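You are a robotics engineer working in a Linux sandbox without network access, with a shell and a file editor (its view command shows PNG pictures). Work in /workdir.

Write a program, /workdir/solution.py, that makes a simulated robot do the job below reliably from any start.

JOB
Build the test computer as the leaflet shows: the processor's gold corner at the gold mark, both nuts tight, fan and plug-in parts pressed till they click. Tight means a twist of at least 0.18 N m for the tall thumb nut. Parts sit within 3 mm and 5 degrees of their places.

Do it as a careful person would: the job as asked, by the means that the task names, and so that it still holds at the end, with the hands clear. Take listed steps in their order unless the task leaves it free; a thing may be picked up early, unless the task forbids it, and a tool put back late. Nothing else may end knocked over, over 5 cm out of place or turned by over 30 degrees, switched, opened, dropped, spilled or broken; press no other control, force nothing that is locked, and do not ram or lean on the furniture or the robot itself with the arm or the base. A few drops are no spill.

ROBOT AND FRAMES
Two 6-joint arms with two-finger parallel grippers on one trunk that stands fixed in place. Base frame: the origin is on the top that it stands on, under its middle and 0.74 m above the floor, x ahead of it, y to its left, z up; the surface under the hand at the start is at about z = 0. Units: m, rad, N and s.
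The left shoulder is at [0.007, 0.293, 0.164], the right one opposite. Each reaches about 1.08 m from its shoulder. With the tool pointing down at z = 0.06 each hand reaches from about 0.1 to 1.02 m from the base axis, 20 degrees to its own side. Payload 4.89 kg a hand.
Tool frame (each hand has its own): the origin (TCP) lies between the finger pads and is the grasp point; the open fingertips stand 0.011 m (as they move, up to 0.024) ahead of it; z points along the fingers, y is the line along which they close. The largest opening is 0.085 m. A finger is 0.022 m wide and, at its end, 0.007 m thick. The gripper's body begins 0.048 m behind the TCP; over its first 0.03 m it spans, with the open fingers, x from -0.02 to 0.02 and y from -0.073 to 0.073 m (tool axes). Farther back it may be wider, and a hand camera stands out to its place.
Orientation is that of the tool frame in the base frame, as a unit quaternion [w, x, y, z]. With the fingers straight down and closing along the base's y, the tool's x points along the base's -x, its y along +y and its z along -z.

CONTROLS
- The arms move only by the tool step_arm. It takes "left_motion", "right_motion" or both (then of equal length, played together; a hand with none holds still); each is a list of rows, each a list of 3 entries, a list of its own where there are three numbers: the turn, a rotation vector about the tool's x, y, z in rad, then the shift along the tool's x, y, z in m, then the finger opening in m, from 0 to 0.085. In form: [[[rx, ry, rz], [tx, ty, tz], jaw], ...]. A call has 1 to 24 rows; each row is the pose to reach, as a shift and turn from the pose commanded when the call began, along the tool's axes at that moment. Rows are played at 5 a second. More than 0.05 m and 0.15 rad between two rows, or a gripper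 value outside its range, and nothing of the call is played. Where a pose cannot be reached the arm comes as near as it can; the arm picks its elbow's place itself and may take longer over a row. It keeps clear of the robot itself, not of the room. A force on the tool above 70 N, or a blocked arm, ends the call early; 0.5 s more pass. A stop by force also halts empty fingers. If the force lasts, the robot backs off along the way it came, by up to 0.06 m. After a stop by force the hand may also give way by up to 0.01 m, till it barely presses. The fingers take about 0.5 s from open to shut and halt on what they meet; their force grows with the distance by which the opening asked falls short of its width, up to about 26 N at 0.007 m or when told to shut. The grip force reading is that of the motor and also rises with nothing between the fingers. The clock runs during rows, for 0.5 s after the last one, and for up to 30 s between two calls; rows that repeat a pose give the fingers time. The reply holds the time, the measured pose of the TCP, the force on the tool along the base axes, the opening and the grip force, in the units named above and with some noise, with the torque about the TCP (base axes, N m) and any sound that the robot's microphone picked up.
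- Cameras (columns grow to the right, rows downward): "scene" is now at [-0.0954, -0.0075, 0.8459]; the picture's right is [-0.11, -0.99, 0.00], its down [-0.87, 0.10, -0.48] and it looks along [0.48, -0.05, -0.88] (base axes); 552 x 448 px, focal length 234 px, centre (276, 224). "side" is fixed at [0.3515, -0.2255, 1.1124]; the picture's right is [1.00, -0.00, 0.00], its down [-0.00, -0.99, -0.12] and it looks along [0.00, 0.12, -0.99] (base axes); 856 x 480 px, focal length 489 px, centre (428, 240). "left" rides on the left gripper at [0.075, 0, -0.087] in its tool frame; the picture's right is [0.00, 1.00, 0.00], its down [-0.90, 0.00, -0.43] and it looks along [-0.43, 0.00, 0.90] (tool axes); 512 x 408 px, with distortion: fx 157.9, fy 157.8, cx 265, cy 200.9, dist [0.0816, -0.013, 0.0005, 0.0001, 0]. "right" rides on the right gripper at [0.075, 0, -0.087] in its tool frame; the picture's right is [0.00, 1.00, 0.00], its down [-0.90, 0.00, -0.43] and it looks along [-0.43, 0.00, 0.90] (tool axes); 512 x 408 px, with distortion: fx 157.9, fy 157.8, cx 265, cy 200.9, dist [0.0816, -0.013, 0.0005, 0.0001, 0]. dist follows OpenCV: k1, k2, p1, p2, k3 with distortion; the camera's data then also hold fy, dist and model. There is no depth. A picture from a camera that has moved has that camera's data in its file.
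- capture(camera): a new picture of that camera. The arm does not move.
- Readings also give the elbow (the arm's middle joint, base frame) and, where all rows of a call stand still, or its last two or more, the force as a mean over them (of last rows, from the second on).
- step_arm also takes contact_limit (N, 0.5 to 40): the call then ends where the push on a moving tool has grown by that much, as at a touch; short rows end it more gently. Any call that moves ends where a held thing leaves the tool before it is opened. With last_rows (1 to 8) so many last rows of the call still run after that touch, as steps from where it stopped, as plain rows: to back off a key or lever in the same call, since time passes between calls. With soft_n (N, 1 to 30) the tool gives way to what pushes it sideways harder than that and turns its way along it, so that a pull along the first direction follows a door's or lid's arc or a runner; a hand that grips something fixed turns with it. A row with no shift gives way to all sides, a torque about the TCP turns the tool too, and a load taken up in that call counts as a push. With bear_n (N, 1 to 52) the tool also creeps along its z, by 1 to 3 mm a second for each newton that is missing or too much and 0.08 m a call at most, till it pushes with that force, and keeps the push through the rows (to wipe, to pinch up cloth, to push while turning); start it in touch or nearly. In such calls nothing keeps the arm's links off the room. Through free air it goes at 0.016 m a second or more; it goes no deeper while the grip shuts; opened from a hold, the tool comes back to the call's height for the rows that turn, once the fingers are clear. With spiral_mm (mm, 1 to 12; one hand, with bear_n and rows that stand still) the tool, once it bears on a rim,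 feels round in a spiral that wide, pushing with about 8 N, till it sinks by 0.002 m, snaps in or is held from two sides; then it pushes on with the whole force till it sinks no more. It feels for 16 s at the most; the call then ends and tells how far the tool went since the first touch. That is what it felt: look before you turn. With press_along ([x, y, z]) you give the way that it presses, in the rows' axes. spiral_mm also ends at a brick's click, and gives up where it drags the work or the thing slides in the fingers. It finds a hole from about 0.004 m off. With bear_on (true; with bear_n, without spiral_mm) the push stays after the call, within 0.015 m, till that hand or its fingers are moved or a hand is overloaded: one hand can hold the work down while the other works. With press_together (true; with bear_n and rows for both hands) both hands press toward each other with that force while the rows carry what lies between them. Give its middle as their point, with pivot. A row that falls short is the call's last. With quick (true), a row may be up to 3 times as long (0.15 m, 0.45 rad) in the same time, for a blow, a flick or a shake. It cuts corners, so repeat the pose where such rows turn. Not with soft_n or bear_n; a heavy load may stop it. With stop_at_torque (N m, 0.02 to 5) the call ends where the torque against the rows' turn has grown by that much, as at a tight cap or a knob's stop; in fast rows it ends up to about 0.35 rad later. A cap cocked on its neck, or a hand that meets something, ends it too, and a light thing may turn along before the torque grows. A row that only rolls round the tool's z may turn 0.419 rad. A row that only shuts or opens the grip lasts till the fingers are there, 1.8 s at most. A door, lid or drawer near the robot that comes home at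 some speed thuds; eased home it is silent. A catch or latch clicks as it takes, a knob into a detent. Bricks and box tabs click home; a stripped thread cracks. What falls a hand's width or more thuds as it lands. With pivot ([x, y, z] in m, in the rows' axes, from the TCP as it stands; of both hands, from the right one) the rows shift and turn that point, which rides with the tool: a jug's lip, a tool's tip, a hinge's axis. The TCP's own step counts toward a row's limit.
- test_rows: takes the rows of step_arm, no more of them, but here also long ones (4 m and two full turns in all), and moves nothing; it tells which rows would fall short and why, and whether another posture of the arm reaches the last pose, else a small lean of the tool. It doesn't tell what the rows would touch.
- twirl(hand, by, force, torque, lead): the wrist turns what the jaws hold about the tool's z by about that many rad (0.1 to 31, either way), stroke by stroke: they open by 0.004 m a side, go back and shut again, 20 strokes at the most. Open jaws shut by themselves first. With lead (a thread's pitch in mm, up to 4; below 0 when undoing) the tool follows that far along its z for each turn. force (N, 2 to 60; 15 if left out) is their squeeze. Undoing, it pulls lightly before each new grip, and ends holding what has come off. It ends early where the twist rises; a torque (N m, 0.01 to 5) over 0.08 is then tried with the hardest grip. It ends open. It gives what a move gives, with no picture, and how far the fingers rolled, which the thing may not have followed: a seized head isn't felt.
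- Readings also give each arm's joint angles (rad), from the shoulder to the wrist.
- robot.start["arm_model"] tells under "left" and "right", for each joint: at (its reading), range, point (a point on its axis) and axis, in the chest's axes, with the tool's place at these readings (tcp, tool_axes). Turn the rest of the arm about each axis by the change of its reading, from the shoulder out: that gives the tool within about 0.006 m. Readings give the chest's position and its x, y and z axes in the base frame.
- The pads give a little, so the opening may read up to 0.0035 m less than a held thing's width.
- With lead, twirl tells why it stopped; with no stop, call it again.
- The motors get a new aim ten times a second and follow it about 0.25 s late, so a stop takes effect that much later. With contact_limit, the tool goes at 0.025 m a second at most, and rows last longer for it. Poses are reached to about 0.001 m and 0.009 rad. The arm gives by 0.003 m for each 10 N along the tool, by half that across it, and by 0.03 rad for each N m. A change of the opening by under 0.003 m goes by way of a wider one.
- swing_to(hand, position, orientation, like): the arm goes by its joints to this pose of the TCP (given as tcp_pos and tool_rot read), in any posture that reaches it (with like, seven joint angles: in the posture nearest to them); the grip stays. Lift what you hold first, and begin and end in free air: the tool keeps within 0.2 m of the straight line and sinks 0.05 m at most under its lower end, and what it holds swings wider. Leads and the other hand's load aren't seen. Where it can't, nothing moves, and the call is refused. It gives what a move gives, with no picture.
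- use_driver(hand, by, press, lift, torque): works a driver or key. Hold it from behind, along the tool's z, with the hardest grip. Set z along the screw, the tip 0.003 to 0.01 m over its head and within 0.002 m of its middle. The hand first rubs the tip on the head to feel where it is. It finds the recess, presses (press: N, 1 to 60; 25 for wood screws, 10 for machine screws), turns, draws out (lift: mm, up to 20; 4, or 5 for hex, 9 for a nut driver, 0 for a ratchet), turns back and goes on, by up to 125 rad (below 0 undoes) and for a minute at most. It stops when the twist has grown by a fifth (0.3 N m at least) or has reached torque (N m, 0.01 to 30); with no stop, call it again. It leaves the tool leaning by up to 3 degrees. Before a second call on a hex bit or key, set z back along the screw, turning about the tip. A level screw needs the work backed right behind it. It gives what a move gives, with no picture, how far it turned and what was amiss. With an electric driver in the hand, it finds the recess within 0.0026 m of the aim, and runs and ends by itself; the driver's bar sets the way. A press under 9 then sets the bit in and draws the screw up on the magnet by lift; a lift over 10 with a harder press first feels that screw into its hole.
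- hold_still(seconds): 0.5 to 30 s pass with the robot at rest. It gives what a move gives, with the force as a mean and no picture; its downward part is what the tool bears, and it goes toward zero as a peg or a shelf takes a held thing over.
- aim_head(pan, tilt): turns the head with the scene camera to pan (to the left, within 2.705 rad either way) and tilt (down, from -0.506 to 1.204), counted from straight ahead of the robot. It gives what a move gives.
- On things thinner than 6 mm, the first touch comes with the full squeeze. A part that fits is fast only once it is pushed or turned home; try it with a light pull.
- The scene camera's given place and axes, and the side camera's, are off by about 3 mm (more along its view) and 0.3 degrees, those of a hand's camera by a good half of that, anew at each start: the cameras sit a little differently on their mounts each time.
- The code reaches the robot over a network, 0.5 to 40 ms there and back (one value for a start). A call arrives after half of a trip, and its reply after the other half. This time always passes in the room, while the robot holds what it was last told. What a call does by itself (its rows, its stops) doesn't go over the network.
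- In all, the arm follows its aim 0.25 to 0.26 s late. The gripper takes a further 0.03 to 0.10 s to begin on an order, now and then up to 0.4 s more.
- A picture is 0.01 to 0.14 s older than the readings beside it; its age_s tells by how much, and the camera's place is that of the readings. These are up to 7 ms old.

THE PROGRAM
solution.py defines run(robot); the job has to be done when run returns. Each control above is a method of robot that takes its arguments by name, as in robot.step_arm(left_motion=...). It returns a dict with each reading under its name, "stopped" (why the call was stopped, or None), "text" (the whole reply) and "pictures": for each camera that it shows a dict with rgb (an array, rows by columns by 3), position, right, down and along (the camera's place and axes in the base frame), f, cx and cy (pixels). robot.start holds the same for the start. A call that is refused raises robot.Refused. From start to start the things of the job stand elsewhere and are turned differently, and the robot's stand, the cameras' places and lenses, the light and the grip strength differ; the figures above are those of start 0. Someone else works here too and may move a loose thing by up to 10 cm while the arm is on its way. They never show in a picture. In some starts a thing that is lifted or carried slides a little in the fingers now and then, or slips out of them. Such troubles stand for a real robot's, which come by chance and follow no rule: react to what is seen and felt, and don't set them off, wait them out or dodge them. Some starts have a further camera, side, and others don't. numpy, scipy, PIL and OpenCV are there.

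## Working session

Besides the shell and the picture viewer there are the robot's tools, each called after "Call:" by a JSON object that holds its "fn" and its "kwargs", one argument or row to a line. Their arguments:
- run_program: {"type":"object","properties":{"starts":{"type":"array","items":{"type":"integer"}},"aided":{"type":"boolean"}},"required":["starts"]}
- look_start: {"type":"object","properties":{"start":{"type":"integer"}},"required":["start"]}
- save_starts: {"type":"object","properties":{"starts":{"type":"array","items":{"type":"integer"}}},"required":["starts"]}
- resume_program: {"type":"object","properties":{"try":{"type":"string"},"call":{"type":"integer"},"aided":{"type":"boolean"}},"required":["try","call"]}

Start 0 reads:
time_s: 0.0
left_tcp_pos: [0.6392, 0.0325, 0.2505]
left_tool_rot: [0.0, 0.0, 1.0, 0.0]
left_force: [-0.1, -0.1, -0.6]
left_torque: [-0.04, -0.02, 0.02]
left_opening: 0.0851
left_grasp_force: 0.1
left_joint angles: [0.396, 0.476, 0.0, 1.22, 1.696, 1.571, 0.396]
left_elbow: [0.2383, 0.3384, 0.5385]
right_tcp_pos: [0.5888, -0.4449, 0.2733]
right_tool_rot: [0.0, 0.0, 1.0, 0.0]
right_force: [0.3, -0.4, 0.4]
right_torque: [0.01, 0.01, -0.03]
right_opening: 0.0851
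right_grasp_force: 0.1
right_joint angles: [-0.304, 0.063, 0.0, 1.695, 1.758, 1.571, -0.304]
right_elbow: [0.0906, -0.4234, 0.5874]
chest position: [0.0002, 0.0001, 0.1642]
chest axes: [[1.0, 0.0, 0.0], [0.0, 1.0, 0.0], [0.0, 0.0, 1.0]]
head pan, tilt: [-0.115, 1.072]
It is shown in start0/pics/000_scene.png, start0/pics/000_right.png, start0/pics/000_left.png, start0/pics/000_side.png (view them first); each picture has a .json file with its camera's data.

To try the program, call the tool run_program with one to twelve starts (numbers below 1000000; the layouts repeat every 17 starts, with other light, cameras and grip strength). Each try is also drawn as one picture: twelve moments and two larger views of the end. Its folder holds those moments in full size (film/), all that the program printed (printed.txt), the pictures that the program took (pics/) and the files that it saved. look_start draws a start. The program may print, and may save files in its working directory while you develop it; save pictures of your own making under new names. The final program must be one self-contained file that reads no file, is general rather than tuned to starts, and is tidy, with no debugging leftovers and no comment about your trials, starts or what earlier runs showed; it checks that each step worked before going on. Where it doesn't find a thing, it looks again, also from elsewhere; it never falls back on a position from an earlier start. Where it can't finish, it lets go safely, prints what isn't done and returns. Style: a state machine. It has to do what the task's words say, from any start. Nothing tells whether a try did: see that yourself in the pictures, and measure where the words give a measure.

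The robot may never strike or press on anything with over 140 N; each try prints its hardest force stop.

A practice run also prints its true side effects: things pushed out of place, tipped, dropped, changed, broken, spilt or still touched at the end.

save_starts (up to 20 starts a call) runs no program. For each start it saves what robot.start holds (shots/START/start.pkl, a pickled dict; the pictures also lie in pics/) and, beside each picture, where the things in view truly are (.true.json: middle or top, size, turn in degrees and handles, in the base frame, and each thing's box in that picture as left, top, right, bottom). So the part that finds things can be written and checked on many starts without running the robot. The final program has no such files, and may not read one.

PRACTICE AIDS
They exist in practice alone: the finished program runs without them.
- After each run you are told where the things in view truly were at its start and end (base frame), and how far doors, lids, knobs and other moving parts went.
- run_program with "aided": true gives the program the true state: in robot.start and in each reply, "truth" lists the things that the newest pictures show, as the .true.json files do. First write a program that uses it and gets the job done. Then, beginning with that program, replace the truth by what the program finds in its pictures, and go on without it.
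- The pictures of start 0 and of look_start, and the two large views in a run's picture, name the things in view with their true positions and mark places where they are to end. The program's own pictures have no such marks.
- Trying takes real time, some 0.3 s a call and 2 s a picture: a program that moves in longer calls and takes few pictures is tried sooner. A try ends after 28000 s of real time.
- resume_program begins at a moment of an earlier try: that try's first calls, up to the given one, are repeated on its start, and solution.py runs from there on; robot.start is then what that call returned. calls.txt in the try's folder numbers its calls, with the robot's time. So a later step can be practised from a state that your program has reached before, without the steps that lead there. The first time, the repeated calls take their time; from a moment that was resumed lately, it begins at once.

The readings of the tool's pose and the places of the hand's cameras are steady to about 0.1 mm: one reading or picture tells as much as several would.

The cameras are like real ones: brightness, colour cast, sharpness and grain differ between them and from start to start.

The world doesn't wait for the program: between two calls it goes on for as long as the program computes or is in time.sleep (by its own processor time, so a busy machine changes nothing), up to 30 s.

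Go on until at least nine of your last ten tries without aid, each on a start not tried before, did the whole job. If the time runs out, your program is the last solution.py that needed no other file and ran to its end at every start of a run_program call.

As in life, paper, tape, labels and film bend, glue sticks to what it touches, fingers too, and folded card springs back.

```bash
cd /workdir; ls -laR . | head -50; cat start0/pics/*.json; nproc; free -g; python3 -c "import cv2,scipy,numpy;print(cv2.__version__,scipy.__version__,numpy.__version__)"
```

```text
.:
total 16
drwxr-xr-x  4 agent agent 4096 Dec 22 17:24 .
drwxr-xr-x 22 root  root  4096 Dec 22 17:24 ..
drwxr-xr-x  2 agent agent 4096 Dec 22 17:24 pics
drwxr-xr-x  3 agent agent 4096 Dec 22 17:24 start0

./pics:
total 8
drwxr-xr-x 2 agent agent 4096 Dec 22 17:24 .
drwxr-xr-x 4 agent agent 4096 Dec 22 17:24 ..

./start0:
total 12
drwxr-xr-x 3 agent agent 4096 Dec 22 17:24 .
drwxr-xr-x 4 agent agent 4096 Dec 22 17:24 ..
drwxr-xr-x 2 agent agent 4096 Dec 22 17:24 pics

./start0/pics:
total 1428
drwxr-xr-x 2 agent agent   4096 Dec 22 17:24 .
drwxr-xr-x 3 agent agent   4096 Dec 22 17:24 ..
-rw-r--r-- 1 agent agent    270 Jan  1  1970 000_left.json
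-rw-r--r-- 1 agent agent 277291 Jan  1  1970 000_left.png
-rw-r--r-- 1 agent agent    271 Jan  1  1970 000_right.json
-rw-r--r-- 1 agent agent 258596 Jan  1  1970 000_right.png
-rw-r--r-- 1 agent agent    200 Jan  1  1970 000_scene.json
-rw-r--r-- 1 agent agent 335328 Jan  1  1970 000_scene.png
-rw-r--r-- 1 agent agent    196 Jan  1  1970 000_side.json
-rw-r--r-- 1 agent agent 559967 Jan  1  1970 000_side.png
{"position": [0.5654, 0.0321, 0.3378], "right": [0.0001, 1.0, 0.0002], "down": [0.902, -0.0002, 0.4318], "along": [0.4318, 0.0001, -0.902], "f": 157.9, "cx": 265.0, "cy": 200.9, "fy": 157.8, "dist": [0.0816, -0.013, 0.0005, 0.0001, 0], "model": "radial", "age_s": 0.029}{"position": [0.5146, -0.4455, 0.3608], "right": [-0.0003, 1.0, 0.0002], "down": [0.902, 0.0001, 0.4316], "along": [0.4316, 0.0004, -0.902], "f": 157.9, "cx": 265.0, "cy": 200.9, "fy": 157.8, "dist": [0.0816, -0.013, 0.0005, 0.0001, 0], "model": "radial", "age_s": 0.025}{"position": [-0.0954, -0.0075, 0.8459], "right": [-0.1146, -0.9934, 0.0], "down": [-0.8722, 0.1006, -0.4787], "along": [0.4756, -0.0548, -0.878], "f": 233.6, "cx": 276.0, "cy": 224.0, "age_s": 0.051}{"position": [0.3515, -0.2255, 1.1124], "right": [1.0, -0.0039, 0.0], "down": [-0.0038, -0.9932, -0.1166], "along": [0.0005, 0.1166, -0.9932], "f": 489.1, "cx": 428.0, "cy": 240.0, "age_s": 0.117}2
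               total        used        free      shared  buff/cache   available
Mem:               3           0           3           0           0           3
Swap:              0           0           0
4.12.0 1.16.1 2.3.5
```

View /workdir/start0/pics/000_scene.png

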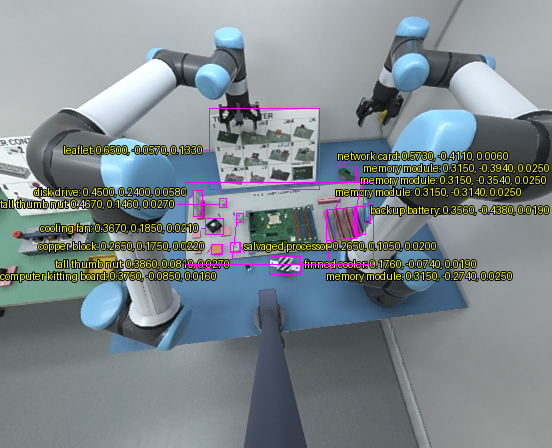

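View /workdir/start0/pics/000_side.png

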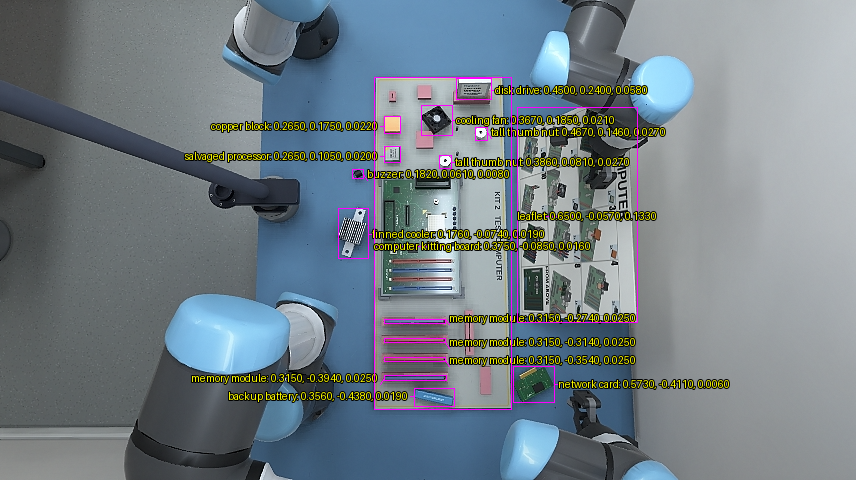

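View /workdir/start0/pics/000_left.png

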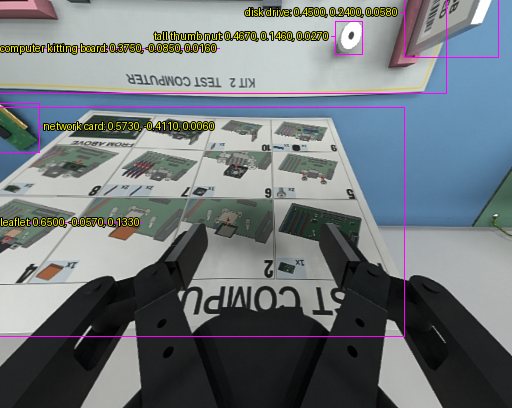

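View /workdir/start0/pics/000_right.png

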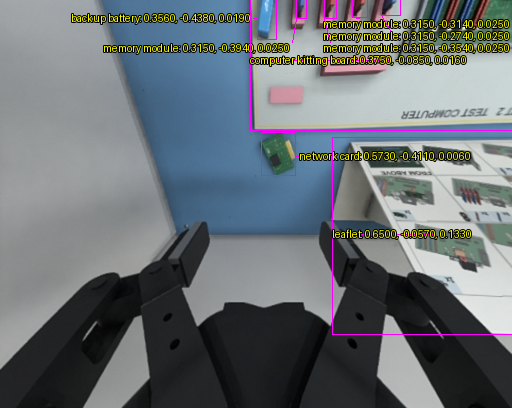

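Call:
{"fn": "save_starts", "kwargs": {
  "starts": [0,1,2,3,4,5,6,7,8,9,10,11,12,13,14,15,16]
}}

```text
shots/0: start.pkl, pics/000_scene.true.json, pics/000_right.true.json, pics/000_left.true.json, pics/000_side.true.json
shots/1: start.pkl, pics/000_scene.true.json, pics/000_right.true.json, pics/000_left.true.json, pics/000_side.true.json
shots/2: start.pkl, pics/000_scene.true.json, pics/000_right.true.json, pics/000_left.true.json, pics/000_side.true.json
shots/3: start.pkl, pics/000_scene.true.json, pics/000_right.true.json, pics/000_left.true.json, pics/000_side.true.json
shots/4: start.pkl, pics/000_scene.true.json, pics/000_right.true.json, pics/000_left.true.json, pics/000_side.true.json
shots/5: start.pkl, pics/000_scene.true.json, pics/000_right.true.json, pics/000_left.true.json, pics/000_side.true.json
shots/6: start.pkl, pics/000_scene.true.json, pics/000_right.true.json, pics/000_left.true.json, pics/000_side.true.json
shots/7: start.pkl, pics/000_scene.true.json, pics/000_right.true.json, pics/000_left.true.json, pics/000_side.true.json
shots/8: start.pkl, pics/000_scene.true.json, pics/000_right.true.json, pics/000_left.true.json, pics/000_side.true.json
shots/9: start.pkl, pics/000_scene.true.json, pics/000_right.true.json, pics/000_left.true.json, pics/000_side.true.json
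shots/10: start.pkl, pics/000_scene.true.json, pics/000_right.true.json, pics/000_left.true.json, pics/000_side.true.json
shots/11: start.pkl, pics/000_scene.true.json, pics/000_right.true.json, pics/000_left.true.json, pics/000_side.true.json
shots/12: start.pkl, pics/000_scene.true.json, pics/000_right.true.json, pics/000_left.true.json, pics/000_side.true.json
shots/13: start.pkl, pics/000_scene.true.json, pics/000_right.true.json, pics/000_left.true.json, pics/000_side.true.json
shots/14: start.pkl, pics/000_scene.true.json, pics/000_right.true.json, pics/000_left.true.json, pics/000_side.true.json
shots/15: start.pkl, pics/000_scene.true.json, pics/000_right.true.json, pics/000_left.true.json, pics/000_side.true.json
shots/16: start.pkl, pics/000_scene.true.json, pics/000_right.true.json, pics/000_left.true.json, pics/000_side.true.json
```

```bash
cd /workdir; ls -la shots/0 shots/0/pics; python3 -c "
import json
d=json.load(open('shots/0/pics/000_side.true.json'))
print(type(d))
for t in (d if isinstance(d,list) else d.items()): print(t)
"
python3 -c "
import pickle
d=pickle.load(open('shots/0/start.pkl','rb'))
for k,v in d.items():
    if k!='pictures': print(k,repr(v)[:3000])
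    else:
        for c,p in v.items(): print(c,{a:(b if a!='rgb' else b.shape) for a,b in p.items()})
"
```

```text
shots/0:
total 3172
drwxr-xr-x  3 agent agent    4096 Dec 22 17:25 .
drwxr-xr-x 19 agent agent    4096 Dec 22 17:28 ..
drwxr-xr-x  2 agent agent    4096 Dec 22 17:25 pics
-rw-r--r--  1 agent agent 3233215 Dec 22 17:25 start.pkl

shots/0/pics:
total 1424
drwxr-xr-x 2 agent agent   4096 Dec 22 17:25 .
drwxr-xr-x 3 agent agent   4096 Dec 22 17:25 ..
-rw-r--r-- 1 agent agent    270 Jan  1  1970 000_left.json
-rw-r--r-- 1 agent agent 275409 Jan  1  1970 000_left.png
-rw-r--r-- 1 agent agent   2487 Jan  1  1970 000_left.true.json
-rw-r--r-- 1 agent agent    271 Jan  1  1970 000_right.json
-rw-r--r-- 1 agent agent 253974 Jan  1  1970 000_right.png
-rw-r--r-- 1 agent agent   2574 Jan  1  1970 000_right.true.json
-rw-r--r-- 1 agent agent    200 Jan  1  1970 000_scene.json
-rw-r--r-- 1 agent agent 324738 Jan  1  1970 000_scene.png
-rw-r--r-- 1 agent agent   2785 Jan  1  1970 000_scene.true.json
-rw-r--r-- 1 agent agent    196 Jan  1  1970 000_side.json
-rw-r--r-- 1 agent agent 549199 Jan  1  1970 000_side.png
-rw-r--r-- 1 agent agent   2811 Jan  1  1970 000_side.true.json
<class 'dict'>
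('time_s', 0.0)
('things', [{'name': 'salvaged processor', 'centre': [0.265, 0.105, 0.02], 'size': [0.038, 0.038, 0.005], 'yaw': -90.0, 'tilt': 0, 'foot_top_z': [0.018, 0.023], 'box': [384, 146, 400, 162]}, {'name': 'copper block', 'centre': [0.265, 0.175, 0.022], 'size': [0.038, 0.038, 0.008], 'yaw': -90.0, 'tilt': 0, 'foot_top_z': [0.018, 0.026], 'box': [384, 116, 400, 133]}, {'name': 'finned cooler', 'centre': [0.176, -0.074, 0.019], 'size': [0.114, 0.05, 0.037], 'yaw': -108.0, 'tilt': 0, 'foot_top_z': [0.0, 0.037], 'box': [338, 208, 368, 258]}, {'name': 'backup battery', 'centre': [0.356, -0.438, 0.019], 'size': [0.085, 0.018, 0.021], 'yaw': -13.0, 'tilt': 0, 'foot_top_z': [0.008, 0.029], 'box': [414, 388, 454, 406]}, {'name': 'tall thumb nut', 'centre': [0.386, 0.081, 0.027], 'size': [0.026, 0.026, 0.038], 'yaw': -56.0, 'tilt': 0, 'foot_top_z': [0.008, 0.046], 'box': [439, 155, 451, 168]}, {'name': 'tall thumb nut', 'centre': [0.467, 0.146, 0.027], 'size': [0.026, 0.026, 0.038], 'yaw': 148.0, 'tilt': 0, 'foot_top_z': [0.008, 0.046], 'box': [475, 127, 487, 140]}, {'name': 'cooling fan', 'centre': [0.367, 0.185, 0.021], 'size': [0.05, 0.05, 0.015], 'yaw': -54.0, 'tilt': 13, 'foot_top_z': [0.008, 0.034], 'box': [421, 105, 452, 135]}, {'name': 'memory module', 'centre': [0.315, -0.314, 0.025], 'size': [0.006, 0.133, 0.034], 'yaw': -90.0, 'tilt': 2, 'foot_top_z': [0.008, 0.042], 'box': [384, 338, 445, 342]}, {'name': 'memory module', 'centre': [0.315, -0.274, 0.025], 'size': [0.006, 0.133, 0.034], 'yaw': -90.0, 'tilt': 2, 'foot_top_z': [0.008, 0.042], 'box': [384, 319, 445, 323]}, {'name': 'memory module', 'centre': [0.315, -0.354, 0.025], 'size': [0.006, 0.133, 0.034], 'yaw': -90.0, 'tilt': 2, 'foot_top_z': [0.008, 0.042], 'box': [384, 357, 445, 361]}, {'name': 'memory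 module', 'centre': [0.315, -0.394, 0.025], 'size': [0.006, 0.133, 0.034], 'yaw': -90.0, 'tilt': 2, 'foot_top_z': [0.008, 0.042], 'box': [384, 375, 446, 380]}, {'name': 'network card', 'centre': [0.573, -0.411, 0.006], 'size': [0.08, 0.017, 0.053], 'yaw': 25.0, 'tilt': 90, 'foot_top_z': [-0.007, 0.019], 'box': [513, 366, 554, 402]}, {'name': 'buzzer', 'centre': [0.182, 0.061, 0.008], 'size': [0.017, 0.017, 0.023], 'yaw': 117.0, 'tilt': 91, 'foot_top_z': [0.0, 0.017], 'box': [352, 169, 363, 178]}, {'name': 'disk drive', 'centre': [0.45, 0.24, 0.058], 'size': [0.012, 0.07, 0.1], 'yaw': -90.0, 'tilt': 0, 'foot_top_z': [0.008, 0.108], 'box': [456, 78, 491, 99]}, {'name': 'leaflet', 'centre': [0.65, -0.057, 0.133], 'size': [0.42, 0.193, 0.265], 'yaw': -91.0, 'tilt': 0, 'foot_top_z': [0.0, 0.265], 'box': [517, 107, 637, 322]}, {'name': 'computer kitting board', 'centre': [0.375, -0.085, 0.016], 'size': [0.76, 0.3, 0.032], 'yaw': -90.0, 'tilt': 0, 'foot_top_z': [0.0, 0.032], 'box': [374, 77, 511, 409]}])
stopped None
text 'time_s: 0.0\nleft_tcp_pos: [0.6392, 0.0325, 0.2505]\nleft_tool_rot: [0.0, 0.0, 1.0, 0.0]\nleft_force: [-0.1, -0.1, -0.6]\nleft_torque: [-0.04, -0.02, 0.02]\nleft_opening: 0.0851\nleft_grasp_force: 0.1\nleft_joint angles: [0.396, 0.476, 0.0, 1.22, 1.696, 1.571, 0.396]\nleft_elbow: [0.2383, 0.3384, 0.5385]\nright_tcp_pos: [0.5888, -0.4449, 0.2733]\nright_tool_rot: [0.0, 0.0, 1.0, 0.0]\nright_force: [0.3, -0.4, 0.4]\nright_torque: [0.01, 0.01, -0.03]\nright_opening: 0.0851\nright_grasp_force: 0.1\nright_joint angles: [-0.304, 0.063, 0.0, 1.695, 1.758, 1.571, -0.304]\nright_elbow: [0.0906, -0.4234, 0.5874]\nchest position: [0.0002, 0.0001, 0.1642]\nchest axes: [[1.0, 0.0, 0.0], [0.0, 1.0, 0.0], [0.0, 0.0, 1.0]]\nhead pan, tilt: [-0.115, 1.072]'
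time_s 0.0
left_tcp_pos [0.6392, 0.0325, 0.2505]
left_tool_rot [0.0, 0.0, 1.0, 0.0]
left_force [-0.1, -0.1, -0.6]
left_torque [-0.04, -0.02, 0.02]
left_opening 0.0851
left_grasp_force 0.1
left_joint angles [0.396, 0.476, 0.0, 1.22, 1.696, 1.571, 0.396]
left_elbow [0.2383, 0.3384, 0.5385]
right_tcp_pos [0.5888, -0.4449, 0.2733]
right_tool_rot [0.0, 0.0, 1.0, 0.0]
right_force [0.3, -0.4, 0.4]
right_torque [0.01, 0.01, -0.03]
right_opening 0.0851
right_grasp_force 0.1
right_joint angles [-0.304, 0.063, 0.0, 1.695, 1.758, 1.571, -0.304]
right_elbow [0.0906, -0.4234, 0.5874]
chest position [0.0002, 0.0001, 0.1642]
chest axes [[1.0, 0.0, 0.0], [0.0, 1.0, 0.0], [0.0, 0.0, 1.0]]
head pan, tilt [-0.115, 1.072]
scene {'position': array([-0.0954, -0.0075,  0.8459]), 'right': array([-0.1146, -0.9934,  0.    ]), 'down': array([-0.8722,  0.1006, -0.4787]), 'along': array([ 0.4756, -0.0548, -0.878 ]), 'f': 233.6, 'cx': 276.0, 'cy': 224.0, 'age_s': 0.051, 'rgb': (448, 552, 3)}
right {'position': array([ 0.5146, -0.4455,  0.3608]), 'right': array([-3.e-04,  1.e+00,  2.e-04]), 'down': array([9.020e-01, 1.000e-04, 4.316e-01]), 'along': array([ 4.316e-01,  4.000e-04, -9.020e-01]), 'f': 157.9, 'cx': 265.0, 'cy': 200.9, 'fy': 157.8, 'dist': array([ 0.0816, -0.013 ,  0.0005,  0.0001,  0.    ]), 'model': 'radial', 'age_s': 0.025, 'rgb': (408, 512, 3)}
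left {'position': array([0.5654, 0.0321, 0.3378]), 'right': array([1.e-04, 1.e+00, 2.e-04]), 'down': array([ 9.020e-01, -2.000e-04,  4.318e-01]), 'along': array([ 4.318e-01,  1.000e-04, -9.020e-01]), 'f': 157.9, 'cx': 265.0, 'cy': 200.9, 'fy': 157.8, 'dist': array([ 0.0816, -0.013 ,  0.0005,  0.0001,  0.    ]), 'model': 'radial', 'age_s': 0.029, 'rgb': (408, 512, 3)}
side {'position': array([ 0.3515, -0.2255,  1.1124]), 'right': array([ 1.    , -0.0039,  0.    ]), 'down': array([-0.0038, -0.9932, -0.1166]), 'along': array([ 5.000e-04,  1.166e-01, -9.932e-01]), 'f': 489.1, 'cx': 428.0, 'cy': 240.0, 'age_s': 0.117, 'rgb': (480, 856, 3)}
arm_model {'left': {'at': [0.39584, 0.47647, 0.0, 1.21999, 1.69646, 1.57045, 0.39584], 'range': [[-2.96706, 2.96706], [-1.65806, 1.95477], [0.0, 0.0], [0.03491, 2.86234], [-1.15192, 4.76475], [-2.96706, 2.96706], [-3.05433, 3.05433]], 'point': [[0.06, 0.42, 0.0], [0.0068, 0.2927, 0.0], [0.0068, 0.2927, 0.0], [0.2372, 0.3384, 0.3777], [0.596, 0.1884, 0.3285], [0.547, 0.0713, 0.3285], [0.6393, 0.0327, 0.2285]], 'axis': [[0.0, 0.0, -1.0], [0.3856, 0.9227, 0.0], [0.0, 0.0, 0.0], [0.3856, 0.9227, 0.0], [-0.3856, -0.9227, 0.0], [0.9227, -0.3856, 0.0], [0.0001, 0.0002, 1.0]], 'slides': [False, False, False, False, False, False, False], 'tcp': [0.6393, 0.0326, 0.0865], 'tool_axes': [[-1.0, 0.0, 0.0001], [0.0, 1.0, -0.0002], [-0.0001, -0.0002, -1.0]]}, 'right': {'at': [-0.30281, 0.06353, 0.0, 1.69402, 1.75755, 1.5708, -0.30281], 'range': [[-2.96706, 2.96706], [-1.65806, 1.95477], [0.0, 0.0], [0.03491, 2.86234], [-1.15192, 4.76475], [-2.96706, 2.96706], [-3.05433, 3.05433]], 'point': [[0.06, -0.42, 0.0], [0.1012, -0.2883, 0.0], [0.1012, -0.2883, 0.0], [0.0879, -0.4214, 0.4242], [0.4555, -0.5363, 0.3514], [0.4934, -0.415, 0.3514], [0.5888, -0.4449, 0.2514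]], 'axis': [[0.0, 0.0, 1.0], [0.2983, 0.9545, 0.0], [0.0, 0.0, 0.0], [0.2983, 0.9545, 0.0], [-0.2983, -0.9545, 0.0], [-0.9545, 0.2983, 0.0001], [-0.0001, 0.0001, -1.0]], 'slides': [False, False, False, False, False, False, False], 'tcp': [0.5888, -0.4449, 0.1093], 'tool_axes': [[-1.0, 0.0, 0.0001], [0.0, 1.0, 0.0001], [-0.0001, 0.0001, -1.0]]}}
```

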